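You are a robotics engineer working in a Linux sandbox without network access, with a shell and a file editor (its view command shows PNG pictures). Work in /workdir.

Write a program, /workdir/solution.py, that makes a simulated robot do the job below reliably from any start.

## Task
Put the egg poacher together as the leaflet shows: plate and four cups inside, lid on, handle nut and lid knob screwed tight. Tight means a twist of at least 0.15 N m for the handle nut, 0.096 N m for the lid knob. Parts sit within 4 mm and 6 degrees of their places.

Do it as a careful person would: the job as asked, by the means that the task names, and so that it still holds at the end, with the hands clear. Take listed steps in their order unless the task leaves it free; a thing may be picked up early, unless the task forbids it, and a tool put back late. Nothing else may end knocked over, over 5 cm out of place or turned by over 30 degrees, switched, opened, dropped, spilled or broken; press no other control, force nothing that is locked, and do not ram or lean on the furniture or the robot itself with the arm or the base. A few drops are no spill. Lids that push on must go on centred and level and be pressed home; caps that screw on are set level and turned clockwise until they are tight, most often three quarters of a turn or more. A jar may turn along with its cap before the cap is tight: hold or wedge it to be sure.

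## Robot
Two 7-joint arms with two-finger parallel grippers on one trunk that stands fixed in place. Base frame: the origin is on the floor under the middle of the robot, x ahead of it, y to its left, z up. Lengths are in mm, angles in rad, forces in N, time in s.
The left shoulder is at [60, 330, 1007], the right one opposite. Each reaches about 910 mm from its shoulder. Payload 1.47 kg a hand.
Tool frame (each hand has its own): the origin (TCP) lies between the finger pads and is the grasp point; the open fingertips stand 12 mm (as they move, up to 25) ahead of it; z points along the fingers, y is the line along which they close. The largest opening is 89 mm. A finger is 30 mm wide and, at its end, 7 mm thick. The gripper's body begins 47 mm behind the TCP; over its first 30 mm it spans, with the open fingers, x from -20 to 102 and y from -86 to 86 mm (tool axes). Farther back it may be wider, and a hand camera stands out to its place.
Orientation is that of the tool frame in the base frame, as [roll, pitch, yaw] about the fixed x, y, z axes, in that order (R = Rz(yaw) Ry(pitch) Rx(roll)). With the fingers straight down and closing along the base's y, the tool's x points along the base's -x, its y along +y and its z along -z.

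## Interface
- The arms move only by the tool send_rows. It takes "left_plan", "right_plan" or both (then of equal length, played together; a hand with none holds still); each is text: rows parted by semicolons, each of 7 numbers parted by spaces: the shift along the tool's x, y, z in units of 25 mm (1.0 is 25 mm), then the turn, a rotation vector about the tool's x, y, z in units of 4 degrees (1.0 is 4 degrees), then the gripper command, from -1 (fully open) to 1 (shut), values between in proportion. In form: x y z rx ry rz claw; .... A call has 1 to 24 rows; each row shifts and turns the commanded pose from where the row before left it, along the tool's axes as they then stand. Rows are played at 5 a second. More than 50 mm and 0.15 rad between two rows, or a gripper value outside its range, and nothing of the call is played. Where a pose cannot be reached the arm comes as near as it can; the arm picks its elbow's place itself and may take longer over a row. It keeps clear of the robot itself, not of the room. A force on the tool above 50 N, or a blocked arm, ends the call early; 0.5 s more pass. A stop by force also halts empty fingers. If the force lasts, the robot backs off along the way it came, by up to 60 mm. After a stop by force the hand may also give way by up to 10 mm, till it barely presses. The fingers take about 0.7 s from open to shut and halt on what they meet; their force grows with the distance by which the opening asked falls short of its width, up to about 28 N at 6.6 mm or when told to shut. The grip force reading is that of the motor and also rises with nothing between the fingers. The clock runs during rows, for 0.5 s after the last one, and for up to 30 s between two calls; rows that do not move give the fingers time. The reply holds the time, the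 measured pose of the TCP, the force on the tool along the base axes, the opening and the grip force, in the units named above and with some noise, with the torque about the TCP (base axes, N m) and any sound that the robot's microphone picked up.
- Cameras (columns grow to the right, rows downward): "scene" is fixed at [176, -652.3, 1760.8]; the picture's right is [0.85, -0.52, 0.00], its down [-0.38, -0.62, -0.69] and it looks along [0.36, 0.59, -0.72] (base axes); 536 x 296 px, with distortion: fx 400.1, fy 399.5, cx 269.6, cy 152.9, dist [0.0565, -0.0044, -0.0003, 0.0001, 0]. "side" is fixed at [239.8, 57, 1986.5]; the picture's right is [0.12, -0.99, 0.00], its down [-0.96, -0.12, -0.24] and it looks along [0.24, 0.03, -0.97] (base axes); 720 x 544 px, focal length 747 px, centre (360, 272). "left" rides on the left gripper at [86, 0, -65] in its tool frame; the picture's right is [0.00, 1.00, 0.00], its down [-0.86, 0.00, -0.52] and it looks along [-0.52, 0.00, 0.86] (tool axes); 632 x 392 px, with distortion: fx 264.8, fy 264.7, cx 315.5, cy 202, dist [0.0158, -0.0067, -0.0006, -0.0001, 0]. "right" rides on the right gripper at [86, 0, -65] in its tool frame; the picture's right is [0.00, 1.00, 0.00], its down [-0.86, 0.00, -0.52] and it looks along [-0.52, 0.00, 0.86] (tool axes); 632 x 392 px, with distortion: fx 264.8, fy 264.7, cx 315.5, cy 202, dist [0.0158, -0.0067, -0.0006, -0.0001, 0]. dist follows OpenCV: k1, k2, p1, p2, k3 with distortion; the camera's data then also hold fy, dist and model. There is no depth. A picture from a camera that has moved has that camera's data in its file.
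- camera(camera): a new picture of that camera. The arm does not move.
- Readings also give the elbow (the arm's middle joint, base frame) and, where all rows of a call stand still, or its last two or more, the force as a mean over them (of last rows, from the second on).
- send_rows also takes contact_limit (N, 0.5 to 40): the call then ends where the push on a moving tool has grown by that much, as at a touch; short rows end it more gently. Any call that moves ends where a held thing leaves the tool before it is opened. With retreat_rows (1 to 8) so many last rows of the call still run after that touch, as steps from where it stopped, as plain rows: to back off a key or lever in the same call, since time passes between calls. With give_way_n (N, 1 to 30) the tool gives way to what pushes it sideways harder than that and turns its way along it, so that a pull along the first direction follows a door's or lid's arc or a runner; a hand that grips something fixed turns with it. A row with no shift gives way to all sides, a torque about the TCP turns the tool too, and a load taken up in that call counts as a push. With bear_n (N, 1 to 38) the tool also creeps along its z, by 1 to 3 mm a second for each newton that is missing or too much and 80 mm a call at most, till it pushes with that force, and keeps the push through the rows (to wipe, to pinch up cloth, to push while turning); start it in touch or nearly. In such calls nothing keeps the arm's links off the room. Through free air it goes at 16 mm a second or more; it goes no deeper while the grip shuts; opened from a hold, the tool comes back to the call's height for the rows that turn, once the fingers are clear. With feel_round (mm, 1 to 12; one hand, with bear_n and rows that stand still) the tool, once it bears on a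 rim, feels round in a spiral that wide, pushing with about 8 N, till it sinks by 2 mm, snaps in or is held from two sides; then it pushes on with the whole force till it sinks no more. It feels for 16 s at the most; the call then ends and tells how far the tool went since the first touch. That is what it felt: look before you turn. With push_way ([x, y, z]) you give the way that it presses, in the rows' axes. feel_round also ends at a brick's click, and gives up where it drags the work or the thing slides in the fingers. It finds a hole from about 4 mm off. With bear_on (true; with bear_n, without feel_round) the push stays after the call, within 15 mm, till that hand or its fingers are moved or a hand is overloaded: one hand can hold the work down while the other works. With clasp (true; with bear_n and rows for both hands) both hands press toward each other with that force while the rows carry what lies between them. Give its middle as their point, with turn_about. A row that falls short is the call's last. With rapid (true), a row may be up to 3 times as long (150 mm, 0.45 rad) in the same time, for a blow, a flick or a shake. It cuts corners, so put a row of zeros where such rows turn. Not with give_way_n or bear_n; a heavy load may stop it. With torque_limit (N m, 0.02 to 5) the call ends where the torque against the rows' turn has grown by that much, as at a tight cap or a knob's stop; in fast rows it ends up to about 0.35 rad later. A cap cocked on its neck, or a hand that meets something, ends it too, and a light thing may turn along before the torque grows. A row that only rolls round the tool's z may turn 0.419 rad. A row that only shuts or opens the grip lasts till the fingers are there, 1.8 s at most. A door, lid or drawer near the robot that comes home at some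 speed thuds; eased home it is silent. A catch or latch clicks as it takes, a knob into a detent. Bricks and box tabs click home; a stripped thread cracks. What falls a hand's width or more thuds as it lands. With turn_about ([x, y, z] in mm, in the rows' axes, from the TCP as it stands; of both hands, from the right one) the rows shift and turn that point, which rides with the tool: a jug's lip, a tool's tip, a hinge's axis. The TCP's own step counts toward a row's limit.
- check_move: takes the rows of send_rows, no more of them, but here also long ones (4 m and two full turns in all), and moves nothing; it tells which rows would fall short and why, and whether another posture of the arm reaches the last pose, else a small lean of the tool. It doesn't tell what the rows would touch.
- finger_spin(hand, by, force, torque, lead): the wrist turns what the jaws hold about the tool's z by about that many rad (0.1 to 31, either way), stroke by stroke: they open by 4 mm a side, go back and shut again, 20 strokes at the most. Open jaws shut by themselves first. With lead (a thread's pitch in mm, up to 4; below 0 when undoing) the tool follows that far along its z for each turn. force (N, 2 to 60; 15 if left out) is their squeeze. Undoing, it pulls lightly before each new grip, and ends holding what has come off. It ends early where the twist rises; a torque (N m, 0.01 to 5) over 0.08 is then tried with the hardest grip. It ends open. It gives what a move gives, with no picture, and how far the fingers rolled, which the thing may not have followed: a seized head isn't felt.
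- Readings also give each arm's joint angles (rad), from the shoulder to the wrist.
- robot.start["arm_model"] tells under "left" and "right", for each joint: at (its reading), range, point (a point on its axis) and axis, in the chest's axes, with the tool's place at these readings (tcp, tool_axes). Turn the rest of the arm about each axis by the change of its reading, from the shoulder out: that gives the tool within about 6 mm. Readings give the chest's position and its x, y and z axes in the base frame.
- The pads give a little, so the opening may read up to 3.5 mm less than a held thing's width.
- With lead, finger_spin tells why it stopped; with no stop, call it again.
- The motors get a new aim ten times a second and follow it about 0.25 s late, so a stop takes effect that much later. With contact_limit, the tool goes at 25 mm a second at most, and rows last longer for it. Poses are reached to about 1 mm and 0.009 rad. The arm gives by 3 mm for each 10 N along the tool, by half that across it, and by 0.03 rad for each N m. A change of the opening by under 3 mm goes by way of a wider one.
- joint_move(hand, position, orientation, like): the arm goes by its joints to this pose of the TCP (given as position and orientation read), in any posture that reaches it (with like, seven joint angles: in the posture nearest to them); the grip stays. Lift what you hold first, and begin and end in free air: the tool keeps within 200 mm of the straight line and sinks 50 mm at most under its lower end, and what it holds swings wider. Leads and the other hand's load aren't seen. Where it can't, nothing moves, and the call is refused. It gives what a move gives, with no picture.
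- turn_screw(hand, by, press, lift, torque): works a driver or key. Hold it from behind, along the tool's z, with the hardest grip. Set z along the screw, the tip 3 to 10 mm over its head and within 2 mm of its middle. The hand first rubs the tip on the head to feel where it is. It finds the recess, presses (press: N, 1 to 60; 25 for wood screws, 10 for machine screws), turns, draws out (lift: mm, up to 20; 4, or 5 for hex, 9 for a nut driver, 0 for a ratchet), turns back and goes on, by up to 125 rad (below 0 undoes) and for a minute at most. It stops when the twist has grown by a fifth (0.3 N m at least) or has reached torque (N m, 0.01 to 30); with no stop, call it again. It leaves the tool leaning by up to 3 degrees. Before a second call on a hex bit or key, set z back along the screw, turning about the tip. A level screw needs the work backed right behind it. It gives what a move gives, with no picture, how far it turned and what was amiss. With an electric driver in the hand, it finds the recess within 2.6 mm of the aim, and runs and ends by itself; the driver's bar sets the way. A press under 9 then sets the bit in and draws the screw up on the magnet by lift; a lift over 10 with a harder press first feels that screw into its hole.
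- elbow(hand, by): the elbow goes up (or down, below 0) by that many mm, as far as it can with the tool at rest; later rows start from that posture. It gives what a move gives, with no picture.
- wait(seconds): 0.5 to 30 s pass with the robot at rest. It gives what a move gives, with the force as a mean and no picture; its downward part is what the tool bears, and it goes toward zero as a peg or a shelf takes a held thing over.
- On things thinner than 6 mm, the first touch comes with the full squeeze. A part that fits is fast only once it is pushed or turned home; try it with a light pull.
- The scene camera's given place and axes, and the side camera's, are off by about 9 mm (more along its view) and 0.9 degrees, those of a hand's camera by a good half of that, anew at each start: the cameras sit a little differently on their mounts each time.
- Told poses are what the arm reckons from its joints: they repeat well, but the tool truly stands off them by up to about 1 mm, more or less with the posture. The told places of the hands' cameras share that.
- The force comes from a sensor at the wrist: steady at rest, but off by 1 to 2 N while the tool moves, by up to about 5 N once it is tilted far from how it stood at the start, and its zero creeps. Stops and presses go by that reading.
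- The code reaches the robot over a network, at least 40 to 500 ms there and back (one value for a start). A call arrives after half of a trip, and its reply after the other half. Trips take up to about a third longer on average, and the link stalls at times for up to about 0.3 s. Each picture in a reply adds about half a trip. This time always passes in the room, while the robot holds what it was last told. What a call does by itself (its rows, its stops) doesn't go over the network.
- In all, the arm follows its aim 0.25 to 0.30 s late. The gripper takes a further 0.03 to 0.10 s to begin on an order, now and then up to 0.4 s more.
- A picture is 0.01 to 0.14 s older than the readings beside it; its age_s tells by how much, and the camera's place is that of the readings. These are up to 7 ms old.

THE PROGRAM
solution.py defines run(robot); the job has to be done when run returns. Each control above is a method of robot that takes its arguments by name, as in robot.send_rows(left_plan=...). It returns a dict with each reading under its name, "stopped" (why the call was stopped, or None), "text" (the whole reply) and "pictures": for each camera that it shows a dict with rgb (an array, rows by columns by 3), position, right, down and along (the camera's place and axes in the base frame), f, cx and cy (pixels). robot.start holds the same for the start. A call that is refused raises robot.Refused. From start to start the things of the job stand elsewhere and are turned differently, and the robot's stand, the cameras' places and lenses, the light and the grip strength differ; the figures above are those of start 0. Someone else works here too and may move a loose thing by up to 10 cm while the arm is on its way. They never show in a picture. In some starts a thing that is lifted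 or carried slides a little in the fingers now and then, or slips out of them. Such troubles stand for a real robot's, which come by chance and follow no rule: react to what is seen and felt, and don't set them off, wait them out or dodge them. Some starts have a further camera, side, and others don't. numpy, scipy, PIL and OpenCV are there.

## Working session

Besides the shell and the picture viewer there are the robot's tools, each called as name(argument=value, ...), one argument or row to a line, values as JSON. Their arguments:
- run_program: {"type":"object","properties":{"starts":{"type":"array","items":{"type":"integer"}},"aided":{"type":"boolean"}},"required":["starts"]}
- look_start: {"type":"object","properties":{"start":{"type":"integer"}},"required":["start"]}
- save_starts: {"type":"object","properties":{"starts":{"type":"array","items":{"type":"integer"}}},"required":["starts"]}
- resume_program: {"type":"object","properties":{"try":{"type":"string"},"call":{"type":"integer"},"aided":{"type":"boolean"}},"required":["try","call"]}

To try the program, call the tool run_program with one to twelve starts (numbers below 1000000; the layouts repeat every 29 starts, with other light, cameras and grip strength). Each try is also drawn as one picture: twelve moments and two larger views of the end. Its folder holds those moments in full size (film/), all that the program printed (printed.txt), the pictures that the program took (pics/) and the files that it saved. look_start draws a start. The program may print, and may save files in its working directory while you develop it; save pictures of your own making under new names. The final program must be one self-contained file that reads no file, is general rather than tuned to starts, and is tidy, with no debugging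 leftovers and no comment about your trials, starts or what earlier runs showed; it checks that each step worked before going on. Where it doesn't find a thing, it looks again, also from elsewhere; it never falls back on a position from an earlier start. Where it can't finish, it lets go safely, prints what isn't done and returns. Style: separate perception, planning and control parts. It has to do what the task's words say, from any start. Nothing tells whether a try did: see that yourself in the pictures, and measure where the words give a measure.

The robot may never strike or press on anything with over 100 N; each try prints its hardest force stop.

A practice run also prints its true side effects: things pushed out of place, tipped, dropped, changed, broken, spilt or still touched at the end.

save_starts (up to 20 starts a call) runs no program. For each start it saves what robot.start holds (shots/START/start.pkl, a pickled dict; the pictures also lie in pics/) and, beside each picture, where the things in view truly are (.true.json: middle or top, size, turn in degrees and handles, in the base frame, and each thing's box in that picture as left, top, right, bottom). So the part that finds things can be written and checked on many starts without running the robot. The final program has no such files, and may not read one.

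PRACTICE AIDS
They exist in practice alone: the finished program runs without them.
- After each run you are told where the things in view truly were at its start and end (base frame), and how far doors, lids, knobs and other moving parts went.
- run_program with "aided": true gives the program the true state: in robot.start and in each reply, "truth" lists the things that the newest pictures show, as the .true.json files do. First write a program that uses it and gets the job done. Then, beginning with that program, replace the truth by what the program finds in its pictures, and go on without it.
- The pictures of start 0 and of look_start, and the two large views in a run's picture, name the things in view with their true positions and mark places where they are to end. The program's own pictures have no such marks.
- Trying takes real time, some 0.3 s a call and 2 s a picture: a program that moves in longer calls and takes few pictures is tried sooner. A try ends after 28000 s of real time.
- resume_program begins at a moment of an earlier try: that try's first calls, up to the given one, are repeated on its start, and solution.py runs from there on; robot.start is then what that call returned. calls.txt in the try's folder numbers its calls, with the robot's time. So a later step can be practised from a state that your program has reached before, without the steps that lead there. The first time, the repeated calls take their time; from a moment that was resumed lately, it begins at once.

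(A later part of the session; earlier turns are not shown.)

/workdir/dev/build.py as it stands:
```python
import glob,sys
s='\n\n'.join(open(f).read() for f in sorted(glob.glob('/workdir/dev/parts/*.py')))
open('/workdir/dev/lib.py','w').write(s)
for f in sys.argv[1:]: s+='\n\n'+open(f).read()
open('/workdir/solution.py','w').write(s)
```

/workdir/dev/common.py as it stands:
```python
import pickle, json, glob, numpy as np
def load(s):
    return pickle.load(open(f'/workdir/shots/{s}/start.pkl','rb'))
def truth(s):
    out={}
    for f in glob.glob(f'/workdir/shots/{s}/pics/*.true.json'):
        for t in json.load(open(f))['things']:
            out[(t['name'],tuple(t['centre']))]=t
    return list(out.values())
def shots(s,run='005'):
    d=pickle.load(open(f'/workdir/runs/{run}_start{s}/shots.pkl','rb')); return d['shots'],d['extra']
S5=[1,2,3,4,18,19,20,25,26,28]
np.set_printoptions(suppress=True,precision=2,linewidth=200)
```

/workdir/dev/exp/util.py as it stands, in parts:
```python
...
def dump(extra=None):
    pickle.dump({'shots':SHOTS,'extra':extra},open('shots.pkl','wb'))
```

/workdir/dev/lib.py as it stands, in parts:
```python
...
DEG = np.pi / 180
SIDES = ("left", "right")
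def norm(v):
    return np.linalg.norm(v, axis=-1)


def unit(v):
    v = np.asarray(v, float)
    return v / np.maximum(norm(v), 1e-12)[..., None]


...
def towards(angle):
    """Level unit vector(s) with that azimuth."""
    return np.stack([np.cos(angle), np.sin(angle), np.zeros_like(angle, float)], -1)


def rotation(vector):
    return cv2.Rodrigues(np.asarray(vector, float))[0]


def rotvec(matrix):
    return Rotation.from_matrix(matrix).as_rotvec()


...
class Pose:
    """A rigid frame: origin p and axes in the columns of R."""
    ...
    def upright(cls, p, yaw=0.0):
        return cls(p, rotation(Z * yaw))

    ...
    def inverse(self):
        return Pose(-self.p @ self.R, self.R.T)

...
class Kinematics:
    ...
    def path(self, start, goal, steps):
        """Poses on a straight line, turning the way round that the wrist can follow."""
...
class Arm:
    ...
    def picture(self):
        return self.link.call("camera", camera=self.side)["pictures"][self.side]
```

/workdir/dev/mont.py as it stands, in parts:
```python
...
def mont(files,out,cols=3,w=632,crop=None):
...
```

View /tmp/a.png

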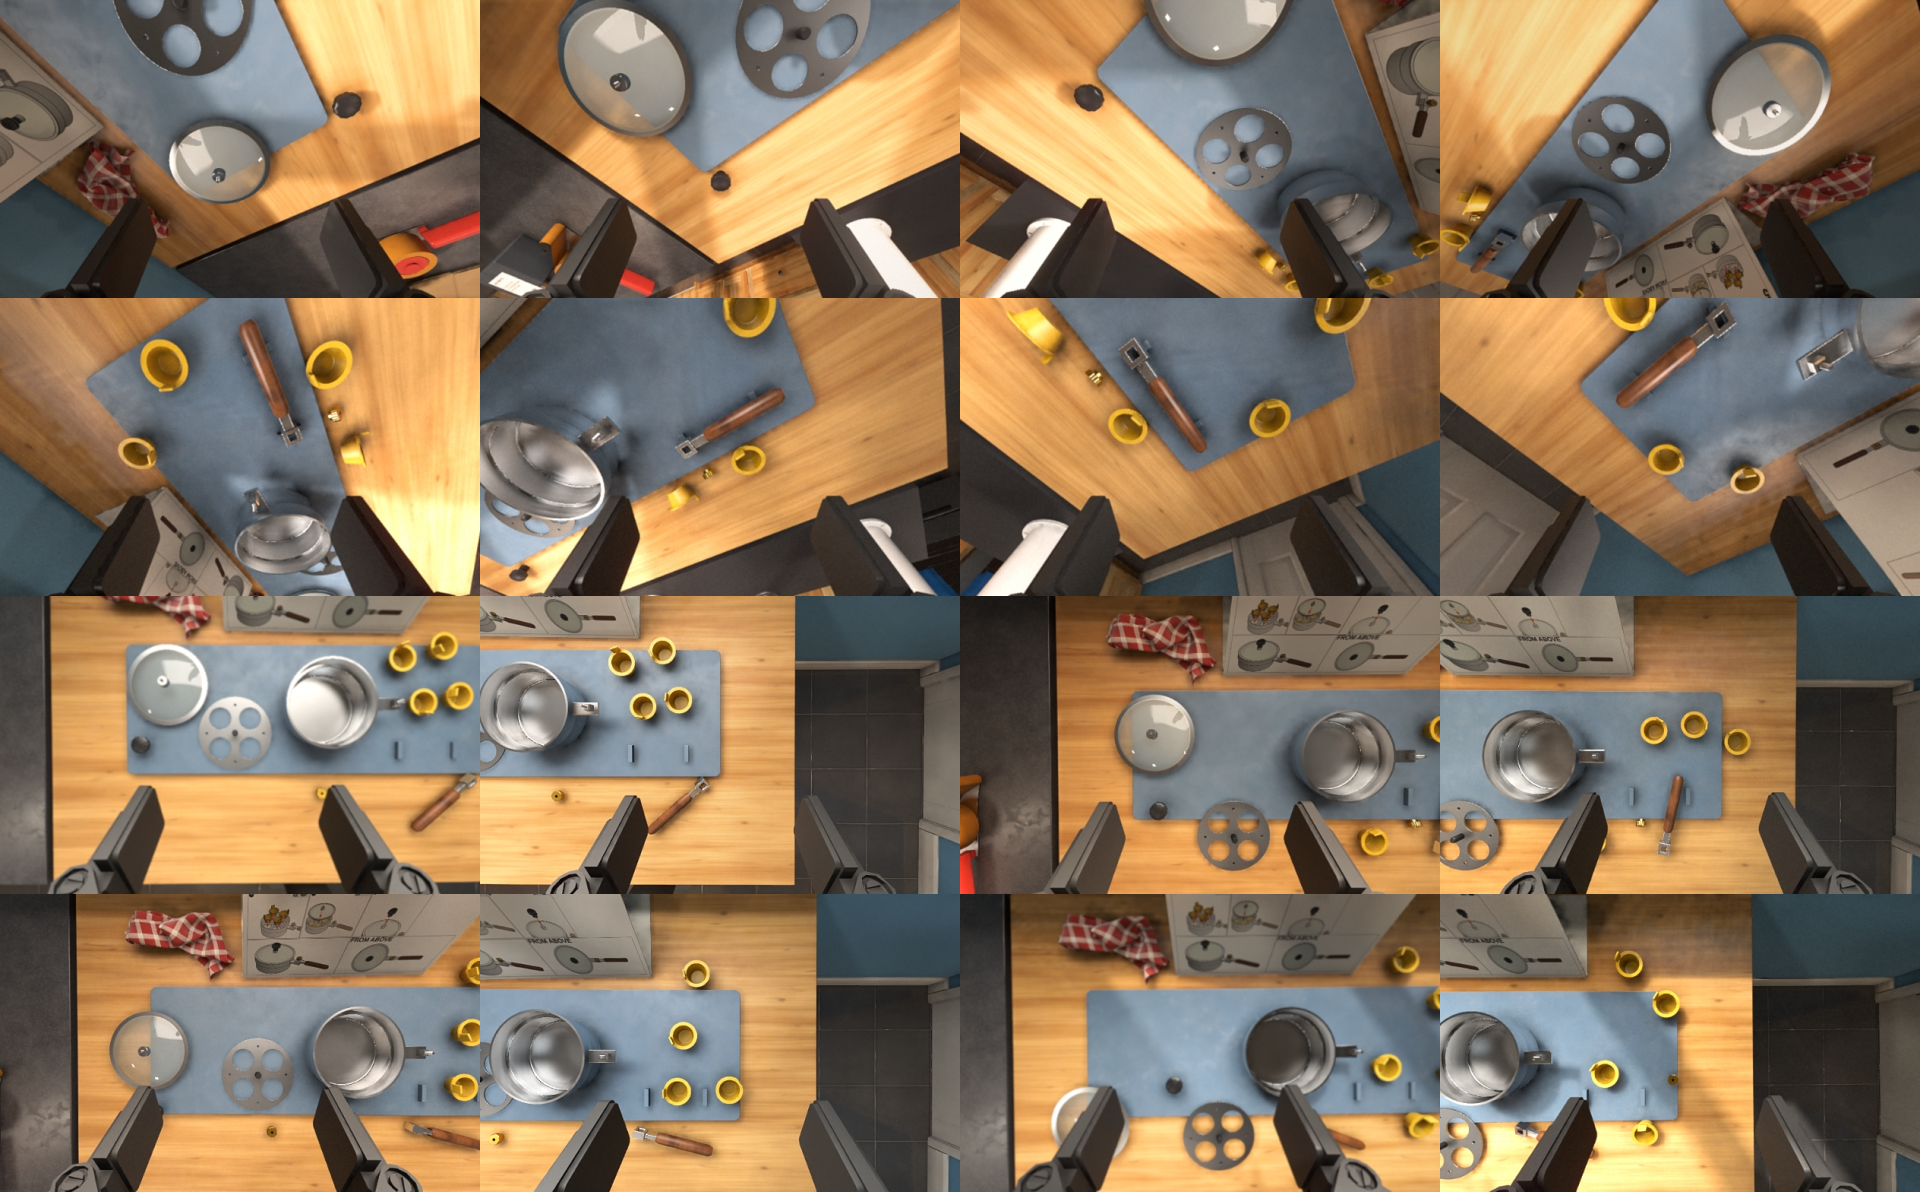

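```bash
cd /workdir/dev; cat > parts/10_view.py <<'E'
# ======================================================================================
# Perception
# ======================================================================================

def pose_from(change):
    return Pose(change[:3], rotation(change[3:6]))


class View:
    """A hand camera's picture with the place it was taken from."""

    def __init__(self, picture, tool, opening, mount=np.zeros(6)):
        self.rgb = cv2.GaussianBlur(picture["rgb"].astype(np.float32), (0, 0), 0.7)
        self.focal = np.array([picture["f"], picture.get("fy", picture["f"])])
        self.centre = np.array([picture["cx"], picture["cy"]])
        self.distortion = np.array(picture.get("dist", np.zeros(5)), float)
        axes = np.array([picture["right"], picture["down"], picture["along"]]).T
        self.told = Pose(picture["position"], Rotation.from_matrix(axes).as_matrix())
        self.tool, self.opening = tool, opening
        self.remount(mount)

    def remount(self, mount):
        """Applies the camera's measured offset from its told place."""
        self.camera = self.told @ pose_from(mount)
        self.clear = np.ones(self.rgb.shape[:2], np.uint8)
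        for corners in finger_outlines(self.opening):
            cv2.fillConvexPoly(self.clear, cv2.convexHull(np.int32(self.project(self.tool @ corners))), 0)
        self.clear = cv2.erode(self.clear, np.ones((7, 7), np.uint8), borderValue=0)

    def project(self, points, camera=None):
        camera = camera or self.camera
        local = (points - camera.p) @ camera.R
        x, y = np.moveaxis(np.clip(local[..., :2] / np.maximum(local[..., 2:], 1), -1.6, 1.6), -1, 0)
        k1, k2, p1, p2, k3 = self.distortion
        r2 = x * x + y * y
        gain = 1 + r2 * (k1 + r2 * (k2 + r2 * k3))
        return self.centre + self.focal * np.stack([x * gain + 2 * p1 * x * y + p2 * (r2 + 2 * x * x),
                                                    y * gain + 2 * p2 * x * y + p1 * (r2 + 2 * y * y)], -1)

    def sample(self, image, pixels):
        """Values at pixel positions; zero outside the picture."""
        grid = np.float32(pixels).reshape(len(pixels), -1, 2)
        return cv2.remap(image, grid, None, cv2.INTER_LINEAR).reshape(pixels.shape[:-1] + image.shape[2:])

    def shows(self, pixels):
        return self.sample(self.clear, pixels) > 0

    def across(self, points, tangents):
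        """The pixels of edge points, and the picture's unit normals to the edge there."""
        pixels = self.project(points)
        along = unit(self.project(points + 0.5 * tangents) - pixels)
        return pixels, along[..., ::-1] * [1, -1]

    def profiles(self, pixels, normals, offsets):
        """Colours along the normals, averaged over three pixels of the edge."""
        line = pixels[:, None] + offsets[:, None] * normals[:, None]
        along = normals[:, None, ::-1] * [-1, 1]
        return sum(self.sample(self.rgb, line + k * along) for k in (-1, 0, 1)) / 3


def refined_peaks(values, index):
    """The sub-sample place of each row's peak at that index."""
    rows, index = np.arange(len(values)), np.clip(index, 1, values.shape[1] - 2)
    before, at, after = (values[rows, index + k] for k in (-1, 0, 1))
    return index + np.clip(0.5 * (after - before) / np.maximum(2 * at - before - after, 1e-6), -1, 1)


def warmth(rgb):
    """Above 0.2 on wood, below 0 on the blue board."""
    return (rgb[..., 0] - rgb[..., 2]) / (rgb[..., 0] + rgb[..., 2] + 10)


class Grid:
    """A level raster over the counter; its rows run along x."""

    def __init__(self, low, high, step):
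        self.step = step
        self.xy = np.stack(np.meshgrid(*(np.arange(a, b, step) for a, b in zip(low, high)), indexing="ij"), -1)

    def points(self, z):
        return np.dstack([self.xy, np.broadcast_to(z, self.xy.shape[:2])])

    def average(self, views, measure, z):
        """The mean over the views of a measure of their pictures, and how many views saw each cell."""
        total, count = 0.0, 0.0
        for view in views:
            pixels = view.project(self.points(z))
            shown = view.shows(pixels)
            total, count = total + shown * view.sample(np.float32(measure(view)), pixels), count + shown
        return np.float32(total / np.maximum(count, 1)), count


def find_board(views):
    """Rough pose of the board's top: the place where blue fills its outline and wood borders it."""
    grid = Grid((200, -900), (1150, 900), 6)
    blue, _ = grid.average(views, lambda v: 1.0 * (warmth(v.rgb) < -0.03) - (warmth(v.rgb) > 0.2), USUAL_BOARD_HEIGHT)
    window = Grid((-510, -510), (511, 511), 6).points(0)
    best = (-np.inf, None)
    for yaw in np.arange(-90, 90, 2) * DEG:
        outside = (abs(window @ rotation(Z * yaw))[..., :2] - BOARD_HALF).max(-1)
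        match = cv2.filter2D(blue, -1, np.float32(np.sign(-outside) * (abs(outside) < 36)), borderType=cv2.BORDER_CONSTANT)
        if match.max() > best[0]:
            best = (match.max(), Pose.upright(grid.points(USUAL_BOARD_HEIGHT).reshape(-1, 3)[match.argmax()], yaw))
    return best[1]


def board_edges(view, board, reach):
    """Points of the board's top edge (its own frame), with the pixel and normal of the step to wood."""
    points, outward = [], []
    for axis, sign in itertools.product((0, 1), (1, -1)):
        run = np.arange(20 - BOARD_HALF[1 - axis], BOARD_HALF[1 - axis] - 20, 5)
        points += [sign * BOARD_HALF[axis] * np.eye(3)[axis] + np.outer(run, np.eye(3)[1 - axis])]
        outward += [np.tile(sign * np.eye(3)[axis], (len(run), 1))]
    points, outward = np.vstack(points), np.vstack(outward) @ board.R.T
    pixels, normals = view.across(board @ points, np.cross(outward, Z))
    offsets = np.arange(-reach - 4, reach + 4.1, 0.5)
    colours = view.profiles(pixels, normals, offsets)
    blueness = colours[..., 2] - 0.45 * colours[..., 0]
    step = blueness[:, 7:-9] - blueness[:, 9:-7]
    index, rows = step.argmax(1), np.arange(len(step))
    found = pixels + (0.5 * refined_peaks(step, index) - reach)[:, None] * normals
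    good = (view.shows(found) & (warmth(colours[rows, index]) < 0) & (warmth(colours[rows, index + 16]) > 0.2)
            & (((view.camera.p - board @ points) * outward).sum(1) < 0))
    return points[good], found[good], normals[good]


def calibrate(views, board):
    """One camera's offset on its mount and the board's pose, from views with different headings."""
    spread = np.array([6, 6, 6, 0.01, 0.01, 0.01, 30, 30, 30, 0.002, 0.002, 0.05])
    guess = np.zeros(12)
    for reach in (24, 12, 5, 3):
        for view in views:
            view.remount(guess[:6])
        seen = [board_edges(view, board @ pose_from(guess[6:]), reach) for view in views]

        def misses(x):
            placed, mount = board @ pose_from(x[6:]), pose_from(x)
            return np.concatenate([((view.project(placed @ points, view.told @ mount) - found) * normals).sum(1)
                                   for view, (points, found, normals) in zip(views, seen)])

        guess = robust_solution(misses, guess, spread, reach / 8)
    for view in views:
        view.remount(guess[:6])
    return guess[:6], board @ pose_from(guess[6:]), misses(guess)


def robust_solution(misses, guess, spread, scale, rounds=4):
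    """Gauss-Newton on pixel misses with outliers played down, and a prior of that spread about zero."""
    for _ in range(rounds):
        miss = misses(guess)
        slopes = np.array([misses(guess + 1e-3 * d) - miss for d in np.diag(spread)]) / 1e-3
        weighted = slopes / (1 + (miss / scale) ** 2)
        guess = guess - spread * np.linalg.solve(weighted @ slopes.T + np.eye(len(guess)),
                                                 weighted @ miss + guess / spread)
    return guess
E
cat > parts/05_models.py <<'E'
USUAL_BOARD_HEIGHT = 750.0
BOARD_HALF = np.array([150.0, 420.0])


def tip_reach(opening):
    """How far the fingertips stand ahead of the TCP; they swing on 55 mm links."""
    return np.sqrt(55.0 ** 2 - (opening / 2 - 8.1) ** 2) - 29.5


def finger_outlines(opening):
    """Corner points (tool frame) of convex pieces that cover the fingers in a hand camera's picture."""
    tip, pieces = tip_reach(opening), []
    for sign in (1, -1):
        for stations in (((0, 0, 8), (34, 0, 13)), ((32, -1, 13), (38, -4, 25), (60, -22, 30))):
            pieces.append(np.array([(x, sign * (opening / 2 + y), tip - back)
                                    for back, *span in stations for y in span for x in (-16, 16)]))
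    return pieces
E
python3 build.py; cat >> common.py <<'E'
def mkview(p,mount=np.zeros(6)):
    import lib
    v=lib.View(p,lib.Pose(*p['tool']),p['opening'],mount); v.tag=p['tag']; v.side=p['side']; v.raw=p['rgb']; return v
E
cat > t_cal.py <<'E'
from lib import *; from common import *
import time
C={}
for s in S5:
    S,T=shots(s); V=[mkview(p) for p in S]
    t=time.time(); b=find_board([v for v in V if v.tag=='survey'])
    tb=np.array([t['centre'] for t in T if t['name']=='blue prep board'][0])-[0,0,1]
    print(s,b.p-tb,round(b.yaw/DEG),round(time.time()-t,2))
    for h in SIDES:
        for name,vs in (('cal',[v for v in V if v.side==h and v.tag=='cal']),('c+s',[v for v in V if v.side==h and isinstance(v.tag,str)]),('all',[v for v in V if v.side==h])):
            m,bb,e=calibrate(vs,b)
            if s in (1,2,3,25): print('  ',h[0],name,m[:3],m[3:]/DEG,bb.p-tb,rotvec(bb.R)/DEG,len(e),np.median(abs(e)).round(2))
        C[s,h]=m
pickle.dump(C,open('cal5.pkl','wb'))
E
python3 t_cal.py
```

```text
1 [3. 2. 0.] -2 0.49
   l cal [-0.66  2.13  0.79] [-0.46  0.14  0.14] [ 0.39  1.64 -4.86] [ 0.14 -0.07 -0.28] 805 0.07
   l c+s [-0.77  4.95 -3.75] [-0.45  0.21  0.01] [1.13 1.71 0.45] [ 0.16 -0.05 -0.16] 1119 0.08
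   l all [-2.04  3.39 -2.3 ] [-0.54  0.42 -0.26] [ 2.61  1.83 -0.43] [0.02 0.02 0.24] 2344 0.22
   r cal [ 1.28 -5.55 -3.13] [-0.17 -0.43 -0.16] [-0.09  1.56 -6.57] [-0.   -0.04  0.12] 703 0.11
   r c+s [ 1.15 -2.5  -7.95] [-0.16 -0.38 -0.25] [-0.71  1.65 -0.96] [-0.02 -0.04  0.24] 886 0.11
   r all [ 0.56 -3.69 -8.12] [-0.33 -0.4   0.01] [ 0.34  1.05 -0.79] [-0.04 -0.08 -0.02] 2404 0.2
2 [ 1. -2.  0.] 0 0.49
   l cal [0.81 2.86 1.87] [-0.1   0.11 -0.07] [-1.92 -0.03  3.49] [ 0.   -0.02 -0.06] 715 0.07
   l c+s [0.79 1.42 4.27] [-0.1   0.11 -0.06] [-1.92 -0.03  0.7 ] [ 0.01 -0.01 -0.06] 970 0.06
   l all [0.7  1.05 4.71] [-0.11  0.14 -0.11] [-1.69 -0.13  0.2 ] [ 0.   -0.04 -0.02] 2021 0.1
   r cal [-2.77  5.83  4.28] [0.25 0.26 0.21] [2.87 1.07 6.78] [ 0.07 -0.05 -0.23] 589 0.09
   r c+s [-3.13  3.26  8.84] [ 0.27  0.43 -0.11] [1.02 1.47 1.28] [ 0.01 -0.05  0.13] 859 0.11
   r all [-3.59  2.44  9.28] [ 0.2   0.47 -0.07] [1.29 1.24 0.72] [0.02 0.05 0.1 ] 2014 0.17
3 [1. 0. 0.] 0 0.51
   l cal [-0.5   3.95  1.92] [-0.08 -0.41 -0.24] [0.1  1.03 3.3 ] [-0.03 -0.05 -0.04] 670 0.08
   l c+s [-0.69  2.33  4.51] [-0.09 -0.35 -0.33] [0.69 1.13 0.41] [-0.04 -0.04  0.07] 961 0.09
   l all [-0.67  1.81  4.83] [-0.14 -0.36 -0.28] [ 0.57  1.12 -0.21] [-0.03  0.01  0.06] 2227 0.14
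   r cal [ 0.7   0.25 -0.06] [-0.46 -0.2  -0.11] [-1.83 -0.28  3.2 ] [-0.   -0.04  0.37] 699 0.09
   r c+s [ 1.3  -1.15  2.62] [-0.43 -0.36  0.11] [-0.39 -0.44  0.05] [-0.03 -0.02  0.1 ] 982 0.1
   r all [ 1.02 -1.71  2.62] [-0.5  -0.37  0.28] [ 0.42 -0.53 -0.02] [-0.03 -0.03 -0.07] 2235 0.12
4 [1. 0. 0.] 0 0.47
18 [-3.  0.  0.] -2 0.48
19 [1. 4. 0.] -2 0.49
20 [-1.  0.  0.] -2 0.48
25 [1. 2. 0.] -2 0.52
   l cal [ 0.5  -0.17 -0.93] [-0.13  0.36  0.32] [ 0.21  1.41 -5.27] [-0.08  0.04  0.06] 774 0.08
   l c+s [ 0.5   2.92 -6.16] [-0.14  0.32  0.44] [-0.42  1.24  0.77] [-0.08  0.02 -0.05] 1050 0.08
   l all [ 0.48  2.82 -6.05] [-0.12  0.33  0.37] [-0.13  1.27  0.34] [-0.05 -0.08  0.02] 1915 0.13
   r cal [ 2.15  0.43 -0.29] [0.45 0.43 0.28] [ 0.93 -1.09  0.9 ] [-0.14 -0.01  0.01] 638 0.08
   r c+s [ 2.09 -0.68  1.56] [0.45 0.45 0.25] [ 0.71 -1.06 -1.26] [-0.13 -0.02  0.06] 796 0.08
   r all [ 1.46 -1.22  1.44] [0.37 0.49 0.35] [ 1.04 -0.94 -0.84] [-0.1   0.01 -0.04] 1987 0.16
26 [-1.  6.  0.] -2 0.49
28 [-5.  0.  0.] -2 0.49
```

```bash
cd /workdir/dev; cat >> common.py <<'E'
import cv2
def views5(s):
    C=pickle.load(open('/workdir/dev/cal5.pkl','rb')); S,T=shots(s)
    return [mkview(p,C[s,p['side']]) for p in S],T
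def zoom(v,centre,half,size=450,pts=(),gain=1,lines=(),col=(0,0,255)):
    """crop round pixel (or 3D point, half in mm) with 3D points overlaid; BGR"""
    centre=np.array(centre,float)
    if len(centre)==3:
        half=half*265/((centre-v.camera.p)@v.camera.z); centre=v.project(centre)
    k=size/(2*half); M=np.array([[k,0,size/2-k*centre[0]],[0,k,size/2-k*centre[1]]])
    im=cv2.warpAffine(v.raw[...,::-1].copy(),M,(size,size),flags=cv2.INTER_CUBIC)
    if gain!=1: im=np.uint8(255*(im/255.)**(1/gain))
    if len(pts):
        for u in v.project(np.array(pts,float))*k+M[:,2]: cv2.circle(im,tuple(np.int32(u*8)),7,col,-1,cv2.LINE_AA,3)
    for l in lines:
        cv2.polylines(im,[np.int32((v.project(np.array(l,float))*k+M[:,2])*8)],False,(0,255,0),1,cv2.LINE_AA,3)
    return im
E
python3 -c "
from lib import *; from common import *; from mont import mont
ims=[]
for s,h in ((4,'left'),(19,'right'),(1,'right')):
  V,T=views5(s)
  for v in [v for v in V if v.side==h][:2]:
    L=[]
    for g in (1,-1):
        L+=[[(x,g*y,12) for x,y in ((15,44.45),(15,51.45),(-15,51.45),(-15,44.45),(15,44.45))],[(15,g*44.45,12),(15,g*44.45,-25),(-15,g*44.45,-25),(-15,g*44.45,12)]]
    ims.append(zoom(v,v.tool@np.array([0,-48,-8]),32,600,lines=L,gain=1.6))
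mont(ims,'/tmp/a.png',3,600)
"
```

```text
(no output)
```

View /tmp/a.png

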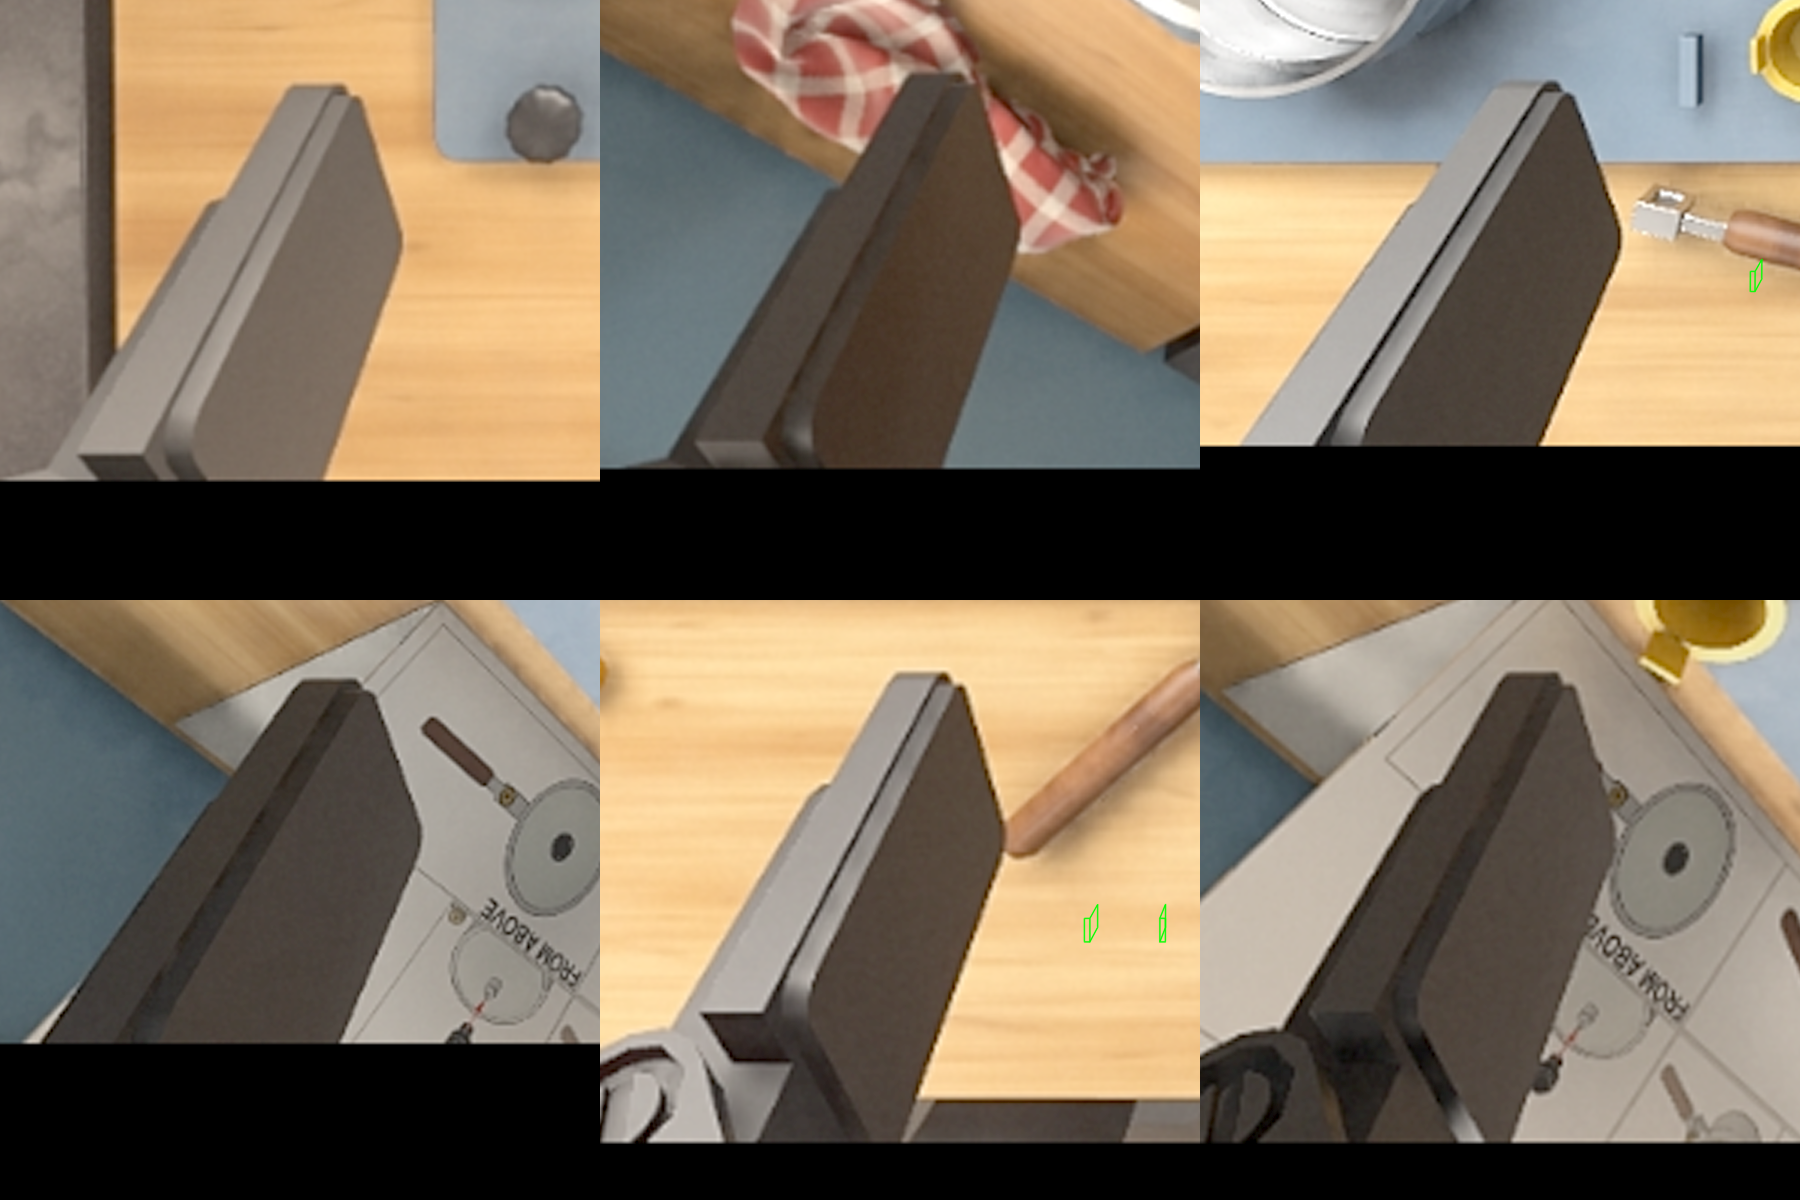

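```bash
cd /workdir/dev; cat > t_fing.py <<'E'
from lib import *; from common import *
R=[]
for s in S5:
    S,T=shots(s); V=[mkview(p) for p in S]
    b=find_board([v for v in V if v.tag=='survey'])
    for h in SIDES:
        vs=[v for v in V if v.side==h and isinstance(v.tag,str)]
        m,bb,e=calibrate(vs,b)
        out=[]
        for g in (1,-1):
            for a,b_,d in (((-14,44.45,6),(-14,44.45,-18),(-1,0,0)),((10,44.45,11),(-10,44.45,11),(0,0,1)),((16,51,8),(16,51,-3),(0,1,0)),((15,50,11),(15,47,11),(.5,0,.5))):
                a,b_,d=[np.array(q)*[1,g,1] for q in (a,b_,d)]
                P=np.linspace(a,b_,12); o=[]
                for v in vs:
                    px,n=v.across(v.tool@P,v.tool.R@unit(b_-a))
                    k=((v.project(v.tool@(P+d))-px)*n).sum(1)
                    off=np.arange(-8,8.1,.5); c=v.profiles(px,n,off); st=norm(c[:,2:]-c[:,:-2])
                    x=(refined_peaks(st,st.argmax(1))*.5-7.5)/k
                    o+=list(x[st.max(1)>15])
                out.append(np.median(o))
        R.append(out); print(s,h[0],np.array(out),(vs[0].tool.inverse()@vs[0].told).p)
print(np.mean(R,0),np.std(R,0))
E
python3 t_fing.py
```

```text
1 l [-2.97 -3.97  0.91 -2.39 -0.49 -2.05 -1.25 -2.96] [ 88.03   0.12 -64.  ]
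1 r [-0.62 -2.37  0.82 -1.22  3.79  0.35 -0.91 -1.85] [ 86.03  -0.32 -65.53]
2 l [ 1.62 -3.1   0.33 -1.65  3.57 -3.29 -0.64 -1.03] [ 84.96  -0.18 -66.08]
2 r [-0.38 -2.81  0.08 -1.99  1.65 -0.23  0.15 -1.97] [ 87.12   0.5  -64.81]
3 l [ 2.33 -0.03 -0.03 -0.91 -0.95 -2.92  1.87 -0.73] [ 86.69  -1.32 -64.69]
3 r [-0.73 -2.44  1.01 -1.95  1.98 -1.16 -0.35 -2.1 ] [ 86.2    0.38 -65.22]
4 l [ 0.45 -1.34  0.13 -2.11  0.38 -2.06  0.39 -0.46] [ 85.44  -0.66 -65.51]
4 r [-0.35 -1.96  0.46 -0.56  0.36 -0.59  0.48 -1.34] [ 86.87   0.52 -64.59]
18 l [-3.08 -1.93  1.09 -0.27  0.19  1.18  0.66  0.04] [ 87.85  -0.01 -63.9 ]
18 r [ 0.61 -1.97  0.3  -2.33  1.26 -1.64  0.04 -1.1 ] [ 86.11  -0.02 -65.07]
19 l [ 3.36  1.43  0.14  0.1   2.02 -0.83 -0.57  0.26] [ 86.57  -1.4  -64.67]
19 r [ 0.16 -2.71  0.84 -2.05  2.28 -1.18 -0.34 -2.72] [ 86.29   0.56 -65.17]
20 l [ 3.36 -1.05 -0.69 -2.29  0.13 -1.1   0.06 -1.68] [ 85.55  -1.18 -65.7 ]
20 r [-1.04 -1.91  0.07 -1.26  1.67  0.09 -0.28 -0.97] [ 86.73   0.77 -64.94]
25 l [ 3.28 -0.8   0.17 -0.97 -0.42 -3.19  0.32 -2.  ] [ 86.24  -1.76 -64.73]
25 r [ 0.02 -0.3   1.32 -1.37  3.69  1.21 -1.18 -1.26] [ 86.47   0.5  -65.08]
26 l [-0.87 -2.27 -1.03 -1.79  3.97 -0.19 -1.37 -1.76] [ 85.25   0.8  -65.59]
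26 r [-1.01 -3.36  0.19 -3.57  0.96 -2.07 -0.24 -2.55] [ 87.    -0.11 -64.61]
28 l [-5.47 -2.75  0.23  0.87  1.97  1.83 -0.37  0.8 ] [ 87.33   1.89 -64.76]
28 r [ 0.71 -1.63  0.31 -1.51  0.83 -2.19 -0.91 -1.8 ] [ 86.76  -1.04 -65.37]
[-0.03 -1.86  0.33 -1.46  1.44 -1.   -0.22 -1.36] [2.18 1.23 0.55 0.97 1.45 1.43 0.75 0.97]
```

```bash
cd /workdir/dev; cat > /tmp/t.py <<'E'
import sys; sys.path.insert(0,'/workdir/dev')
from lib import *; from common import *
CAM=Pose([86,0,-65],np.array([[0,1,0],[-.8554,0,-.518],[-.518,0,.8554]]).T)
for s in (28,1):
  S,T=shots(s); V=[mkview(p) for p in S]
  for h in SIDES:
    for v in [v for v in V if v.side==h][:9]:
        n=v.tool@CAM
        print(s,h[0],v.tool.p.round(),'tool',(v.tool.inverse()@v.told).p-CAM.p,'base',v.told.p-n.p,rotvec(v.told.R@n.R.T)/DEG)
E
python3 /tmp/t.py
```

```text
28 l [ 570.  290. 1120.] tool [1.33 1.89 0.24] base [ 1.26 -1.89  0.47] [ 0.01 -0.05 -0.01]
28 l [ 545.  330. 1001.] tool [ 0.97 -1.78  0.17] base [ 0.74 -1.89 -0.17] [-0.02  0.06  0.02]
28 l [ 545.  330. 1001.] tool [2.12 0.56 0.02] base [ 1.1  -1.89 -0.03] [-0.06 -0.05 -0.01]
28 l [ 545.  330. 1001.] tool [-0.01  1.91  0.22] base [ 1.35 -1.36 -0.21] [ 0.02  0.03 -0.01]
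28 l [ 545.  331. 1000.] tool [-1.63 -0.69  0.1 ] base [ 0.53 -1.69 -0.1 ] [ 0.05  0.02 -0.07]
28 l [412. 288. 895.] tool [ 2.2  -0.5   0.54] base [ 1.   -2.09  0.04] [-0.07  0.05  0.05]
28 l [412. 284. 894.] tool [-0.98  1.7  -0.3 ] base [ 1.06 -1.68  0.04] [ 0.08  0.05 -0.01]
28 l [648. 354. 912.] tool [ 2.09 -0.3   0.32] base [ 1.07 -1.84  0.24] [-0.05 -0.05  0.09]
28 l [648. 351. 912.] tool [-1.11  1.87 -0.03] base [ 1.46 -1.59 -0.26] [ 0.07  0.11 -0.09]
28 r [ 570. -290. 1120.] tool [ 0.76 -1.04 -0.37] base [0.46 1.04 0.71] [-0.03 -0.    0.01]
28 r [ 545. -270. 1001.] tool [-0.12  0.61  0.04] base [-0.44  0.43 -0.04] [0.03 0.1  0.08]
28 r [ 545. -270. 1001.] tool [-0.44 -0.2  -0.27] base [-0.23  0.43  0.27] [-0.06  0.01  0.01]
28 r [ 544. -270. 1000.] tool [ 0.9  -0.46 -0.23] base [0.19 0.99 0.23] [ 0.04 -0.05 -0.04]
28 r [ 544. -270. 1000.] tool [ 0.56  1.03 -0.13] base [0.29 1.14 0.13] [ 0.03  0.11 -0.11]
28 r [399.  -5. 866.] tool [ 0.4   0.06 -0.59] base [ 0.19 -0.16  0.68] [ 0.03 -0.06  0.05]
28 r [412. -20. 866.] tool [1.19 0.42 0.21] base [-0.08  1.27  0.11] [-0.06  0.11  0.  ]
28 r [ 581. -411.  866.] tool [-0.35  0.43 -0.24] base [-0.49  0.33  0.14] [-0.    0.09  0.06]
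28 r [ 576. -437.  866.] tool [ 1.04 -0.28  0.2 ] base [0.29 1.05 0.08] [ 0.01  0.04 -0.03]
1 l [ 570.  290. 1120.] tool [2.03 0.12 1.  ] base [ 2.26 -0.12  0.19] [ 0.05 -0.13 -0.07]
1 l [ 645.  431. 1000.] tool [-0.01 -1.24 -0.09] base [ 1.07 -0.62  0.09] [ 0.01 -0.1  -0.07]
1 l [ 646.  430. 1000.] tool [ 1.55 -0.81  0.  ] base [ 1.73 -0.24  0.  ] [ 0.03 -0.12 -0.07]
1 l [ 645.  431. 1000.] tool [0.97 1.68 0.04] base [ 1.93 -0.18 -0.04] [ 0.09 -0.06 -0.15]
1 l [ 646.  430. 1000.] tool [-0.78  0.89  0.4 ] base [ 1.17  0.17 -0.4 ] [ 0.05  0.02 -0.08]
1 l [640. 300. 897.] tool [ 1.06 -1.59 -0.11] base [ 1.81 -0.5   0.38] [-0.09 -0.13 -0.01]
1 l [640. 297. 897.] tool [0.53 1.81 0.23] base [ 1.89 -0.18 -0.09] [ 0.09 -0.09 -0.12]
1 l [748. 455. 912.] tool [ 1.26 -1.08  0.47] base [ 1.6  -0.62 -0.12] [-0.01 -0.07 -0.09]
1 l [749. 450. 912.] tool [0.22 1.43 0.16] base [ 1.46  0.   -0.09] [ 0.08 -0.02 -0.08]
1 r [ 569. -290. 1120.] tool [ 0.03 -0.32 -0.53] base [-0.24  0.32  0.47] [ 0.   -0.17 -0.08]
1 r [ 646. -170. 1000.] tool [ 0.22  0.77 -0.24] base [-0.79  0.12  0.23] [-0.06 -0.05 -0.01]
1 r [ 646. -170. 1000.] tool [-0.6   0.1  -0.27] base [-0.56  0.21  0.27] [-0.02 -0.15 -0.12]
1 r [ 646. -170. 1001.] tool [ 0.42 -0.65 -0.43] base [-0.35  0.69  0.43] [ 0.08 -0.17 -0.14]
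1 r [ 646. -170. 1001.] tool [ 0.66  0.26 -0.13] base [-0.39  0.59  0.13] [ 0.02  0.02 -0.05]
1 r [ 470. -179.  864.] tool [-0.03  0.36 -0.33] base [-0.35 -0.13  0.31] [ 0.01 -0.12 -0.08]
1 r [ 476. -198.  864.] tool [ 1.05 -0.69  0.03] base [-0.67  1.04  0.24] [ 0.07 -0.11 -0.09]
1 r [776. -80. 866.] tool [-0.23 -0.44  0.05] base [-0.32  0.35 -0.14] [ 0.04 -0.11 -0.05]
1 r [768. -59. 866.] tool [-0.16  0.02  0.18] base [-0.05 -0.01 -0.23] [ 0.05 -0.11 -0.01]
```

```bash
cd /workdir/dev; cat > /tmp/t.py <<'E'
import sys; sys.path.insert(0,'/workdir/dev')
from lib import *; from common import *
A=[]
for s in S5:
  S,T=shots(s)
  for p in S:
    v=mkview(p); q=v.tool.inverse()@v.told; A.append(np.r_[q.p,q.z*1000,q.x*1000])
print(np.mean(A,0))
CAM=Pose([86,0,-65],np.array([[0,1,0],[-.8554,0,-.518],[-.518,0,.8554]]).T)
for s in (28,1,3):
  S,T=shots(s); V=[mkview(p) for p in S]
  b=find_board([v for v in V if v.tag=='survey'])
  tb=np.array([t['centre'] for t in T if t['name']=='blue prep board'][0])-[0,0,1]
  for h in SIDES:
    vs=[v for v in V if v.side==h]
    for k in range(2):
      m,bb,e=calibrate(vs,b); print(s,h,k,m[:3],bb.p-tb,np.median(abs(e)).round(3))
      for v in vs: v.told=v.tool@CAM
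E
python3 /tmp/t.py
```

```text
[  86.39    0.02  -65.08 -517.17   -0.27  855.88   -0.58 1000.     -0.03]
28 left 0 [0.64 5.23 2.68] [ 0.58 -1.68 -1.06] 0.14
28 left 1 [0.41 4.37 3.08] [ 0.04  0.21 -1.56] 0.169
28 right 0 [ 0.72 -1.68 -1.63] [-0.12  1.42  0.17] 0.111
28 right 1 [ 0.81 -2.79 -0.95] [ 0.28  0.85 -0.86] 0.198
1 left 0 [-2.04  3.39 -2.3 ] [ 2.61  1.83 -0.43] 0.225
1 left 1 [-1.75  2.54 -0.8 ] [ 1.01  2.06 -2.32] 0.233
1 right 0 [ 0.56 -3.69 -8.12] [ 0.34  1.05 -0.79] 0.202
1 right 1 [ 0.8  -3.68 -7.68] [ 0.73  0.74 -1.58] 0.208
3 left 0 [-0.67  1.81  4.83] [ 0.57  1.12 -0.21] 0.136
3 left 1 [-0.64  1.12  5.85] [ 0.14 -0.51 -1.43] 0.146
3 right 0 [ 1.02 -1.71  2.62] [ 0.42 -0.53 -0.02] 0.118
3 right 1 [ 0.63 -1.66  2.37] [ 0.61  0.16 -0.31] 0.177
```

```bash
cd /workdir/dev
python3 - <<'E'
import re
f='parts/10_view.py'; s=open(f).read()
s=s.replace("def __init__(self, picture, tool, opening, mount","def __init__(self, picture, opening, mount")
s=s.replace("self.tool, self.opening = tool, opening","self.tool, self.opening = self.told @ CAMERA_ON_TOOL.inverse(), opening")
open(f,'w').write(s)
f='parts/05_models.py'; s=open(f).read()
s=s.replace("\n\n\ndef tip_reach","\nCAMERA_ON_TOOL = Pose((86, 0, -65), rotation(-31.14 * DEG * Y) @ rotation(90 * DEG * Z))\n\n\ndef tip_reach")
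open(f,'w').write(s)
s=open('common.py').read().replace("lib.View(p,lib.Pose(*p['tool']),","lib.View(p,"); open('common.py','w').write(s)
E
python3 build.py; sed -i 's/,(vs\[0\].tool.inverse()@vs\[0\].told).p)/)/' t_fing.py; python3 t_fing.py
```

```text
1 l [-0.88 -5.22  0.71 -4.    1.98 -3.19 -0.63 -4.09]
1 r [-1.69 -2.58  1.08 -1.05  4.    0.88 -1.14 -1.76]
2 l [ 0.1  -2.53  0.56 -2.05  1.12 -1.7  -0.02 -2.27]
2 r [-0.31 -2.59  0.63 -2.09  2.07 -0.86 -0.42 -2.14]
3 l [ 0.21 -2.03  0.3  -2.02  1.03 -1.71 -0.12 -2.16]
3 r [-0.28 -2.47  0.57 -2.08  2.04 -1.02 -0.4  -2.48]
4 l [-0.09 -2.46  0.71 -2.15  1.39 -1.37 -0.05 -2.23]
4 r [ 0.09 -1.91  0.54 -1.46  1.32 -0.91  0.03 -1.47]
18 l [-1.47 -2.75  0.98 -1.43  2.36 -0.06 -0.64 -1.48]
18 r [ 0.36 -2.87  0.36 -2.85  1.51 -1.59 -0.2  -2.54]
19 l [ 0.38 -0.82  0.49 -0.8   0.96 -0.38  0.12 -0.66]
19 r [ 0.29 -2.19  0.35 -2.2   1.85 -1.29 -0.38 -2.42]
20 l [ 0.37 -2.01  0.16 -2.14  2.43 -0.52 -0.92 -2.22]
20 r [-0.36 -2.28  0.43 -1.85  1.75 -0.63 -0.56 -1.94]
25 l [-0.02 -2.86  0.25 -2.64  1.69 -1.39 -0.6  -2.5 ]
25 r [-0.58 -1.72  0.61 -1.24  2.86  0.42 -0.85 -1.46]
26 l [ 0.19 -2.06  0.36 -2.    1.66 -0.83 -0.27 -1.88]
26 r [-0.5  -4.11  0.47 -3.7   2.52 -2.03 -0.75 -3.68]
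28 l [-1.32 -1.61  1.06 -0.4   2.03  0.76 -0.57 -0.51]
28 r [ 0.51 -1.49  0.12 -1.72  0.66 -1.54  0.05 -1.74]
[-0.25 -2.43  0.54 -1.99  1.86 -0.95 -0.42 -2.08] [0.63 0.91 0.27 0.85 0.74 0.95 0.35 0.81]
```

```bash
cd /workdir/dev; python3 - <<'E'
f='parts/10_view.py'; s=open(f).read()
a=s.index('def calibrate'); b=s.index('def robust_solution')
s=s[:a]+'''def finger_edges(view, reach):
    """Points of the open fingers' outline (tool frame), with the pixel and normal of the edge seen."""
    lines = np.array([line * [1, sign, 1] + FINGER_OFFSET for line in OPEN_FINGER_EDGES for sign in (1, -1)])
    points = np.linspace(lines[:, 0], lines[:, 1], 8).reshape(-1, 3)
    tangents = np.tile(unit(lines[:, 1] - lines[:, 0]), (8, 1))
    pixels, normals = view.across(view.tool @ points, tangents @ view.tool.R.T)
    colours = view.profiles(pixels, normals, np.arange(-reach - 0.5, reach + 0.6, 0.5))
    step = norm(colours[:, 2:] - colours[:, :-2])
    found = pixels + (0.5 * refined_peaks(step, step.argmax(1)) - reach)[:, None] * normals
    good = (step.max(1) > 12) & (pixels[:, 1] < len(view.rgb) - reach - 3)
    return points[good], found[good], normals[good]


def calibrate(views, board):
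    """One camera's offset on its mount, the board's pose and the pixel misses that remain.

    The views differ in heading only, which ties the camera to the tool's axis; the open
    fingers tie it along that axis.
    """
    spread = np.array([6, 6, 6, 0.01, 0.01, 0.01, 30, 30, 30, 0.003, 0.003, 0.05])
    guess = np.zeros(12)
    for board_reach, finger_reach in ((24, 0), (10, 0), (5, 30), (4, 10), (3, 3)):
        on_board = [board_edges(view, board @ pose_from(guess[6:]), board_reach) for view in views]
        on_fingers = [finger_edges(view, finger_reach) for view in views if finger_reach]

        def misses(x):
            frames = [board @ pose_from(x[6:])] * len(views) + [view.tool for view in views]
            return np.concatenate([
                ((view.project(frame @ points, view.told @ pose_from(x)) - found) * normals).sum(1)
                for view, frame, (points, found, normals) in zip(2 * views, frames, on_board + on_fingers)])

        guess = robust_solution(misses, guess, spread, max(board_reach, finger_reach) / 8)
        for view in views:
            view.remount(guess[:6])
    return guess[:6], board @ pose_from(guess[6:]), misses(guess)


'''+s[b:]
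open(f,'w').write(s)
f='parts/05_models.py'; s=open(f).read()
s=s.replace("\n\n\ndef tip_reach","""
FINGER_OFFSET = np.array([0, 0.4, 0])
OPEN_FINGER_EDGES = np.array([[(-14.8, 44.45, 5), (-14.8, 44.45, -16)], [(10, 44.45, 9.3), (-10, 44.45, 9.3)],
                              [(16, 51.05, 7), (16, 51.05, -3)], [(14, 50, 10), (14, 47, 10)]])


def tip_reach""")
open(f,'w').write(s)
E
python3 build.py; sed -i "s/isinstance(v.tag,str)/v.tag=='cal'/; s/print(s,h\[0\],np.array(out))/print(s,h[0],np.array(out),bb.p-np.array([t['centre'] for t in T if t['name']=='blue prep board'][0])+Z,np.median(abs(e)).round(2)); C[s,h]=m/; s/^R=\[\]/R=[];C={}/" t_fing.py; echo "pickle.dump(C,open('cal5.pkl','wb'))" >> t_fing.py; python3 t_fing.py
```

```text
1 l [-0.1  -2.5   0.46 -2.04  1.53 -1.08 -0.42 -2.01] [ 0.45  1.6  -1.85] 0.09
1 r [ 0.02 -2.47  0.51 -2.03  1.92 -0.91 -0.28 -2.04] [ 1.03  1.3  -0.19] 0.11
2 l [ 0.04 -2.33  0.56 -2.01  1.62 -1.02 -0.32 -2.03] [-2.02 -0.09  0.18] 0.08
2 r [-0.01 -2.33  0.43 -2.03  1.8  -1.01 -0.26 -2.  ] [1.11 1.43 1.19] 0.1
3 l [-0.18 -2.14  0.45 -2.07  1.6  -1.07 -0.43 -1.2 ] [0.05 1.03 0.02] 0.1
3 r [-0.05 -2.31  0.54 -2.06  1.65 -1.   -0.24 -2.07] [ 0.38 -0.66  0.09] 0.11
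4 l [-0.04 -2.24  0.62 -1.97  1.77 -0.95 -0.26 -1.96] [-1.12  0.7  -0.18] 0.1
4 r [ 0.05 -2.44  0.49 -2.01  1.88 -0.94 -0.28 -1.99] [ 1.08  0.46 -0.04] 0.1
18 l [-0.23 -2.49  0.5  -2.05  1.64 -1.   -0.41 -1.86] [0.53 0.09 0.3 ] 0.09
18 r [ 0.01 -2.29  0.52 -2.07  1.85 -0.97 -0.26 -2.08] [-0.13  0.57 -0.45] 0.11
19 l [ 0.03 -2.35  0.53 -2.01  1.75 -1.04 -0.31 -2.  ] [ 1.1   1.84 -0.78] 0.09
19 r [ 0.02 -2.31  0.53 -2.09  1.72 -1.11 -0.25 -2.05] [-0.54  1.22  0.16] 0.11
20 l [-0.03 -2.36  0.49 -2.08  1.66 -1.06 -0.4  -1.94] [-0.45  0.68  1.52] 0.09
20 r [-0.31 -2.33  0.42 -1.88  1.41 -1.03 -0.38 -1.96] [ 0.72 -0.45 -0.15] 0.11
25 l [-0.27 -2.5   0.42 -2.04  1.7  -1.01 -0.49 -1.95] [-0.16  1.39  0.6 ] 0.08
25 r [-0.07 -2.36  0.48 -2.09  1.86 -1.03 -0.31 -2.09] [ 1.32 -1.22 -0.29] 0.09
26 l [-0.06 -2.4   0.5  -2.06  1.78 -0.9  -0.33 -2.04] [-2.32  0.31 -1.77] 0.09
26 r [-0.26 -2.4   0.52 -2.08  1.75 -0.95 -0.31 -1.81] [1.33 0.18 0.78] 0.09
28 l [-0.13 -2.48  0.45 -2.02  1.52 -1.08 -0.45 -1.94] [ 0.27 -1.71 -0.  ] 0.11
28 r [-0.25 -2.35  0.44 -2.01  1.49 -1.04 -0.36 -2.  ] [-0.3   1.42  0.64] 0.08
[-0.09 -2.37  0.49 -2.04  1.69 -1.01 -0.34 -1.95] [0.12 0.09 0.05 0.05 0.14 0.06 0.07 0.19]
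```

```bash
cd /workdir/dev
cat > /tmp/t.py <<'E'
import sys; sys.path.insert(0,'/workdir/dev')
from lib import *; from common import *; from mont import mont
ims=[]
for s,n,h in ((2,'handle nut',22),(4,'handle nut',22),(19,'handle nut',22),(26,'lid knob',32),(18,'lid knob',32),(28,'lid knob',32),(20,'egg cup',48),(2,'egg cup',48),(19,'stud',30)):
    V,T=views5(s)
    for v in V:
        if v.tag[0]==n and (n!='egg cup' or v.tag[1][2]==765) and (n!='stud' or v.side=='right'): ims.append(zoom(v,v.tag[1],h,310,gain=1.5 if n=='lid knob' else 1))
mont(ims,'/tmp/a.png',6,310)
ims=[]
for s in (1,19,4,18):
    V,T=views5(s)
    t=[t for t in T if t['name']=='pan handle'][0]
    for v in V:
        if v.tag[0]=='pan handle': ims.append(zoom(v,v.tag[1]-55*towards(t['yaw']*DEG),48,465))
mont(ims,'/tmp/b.png',4,465)
E
python3 /tmp/t.py
```

```text
(no output)
```

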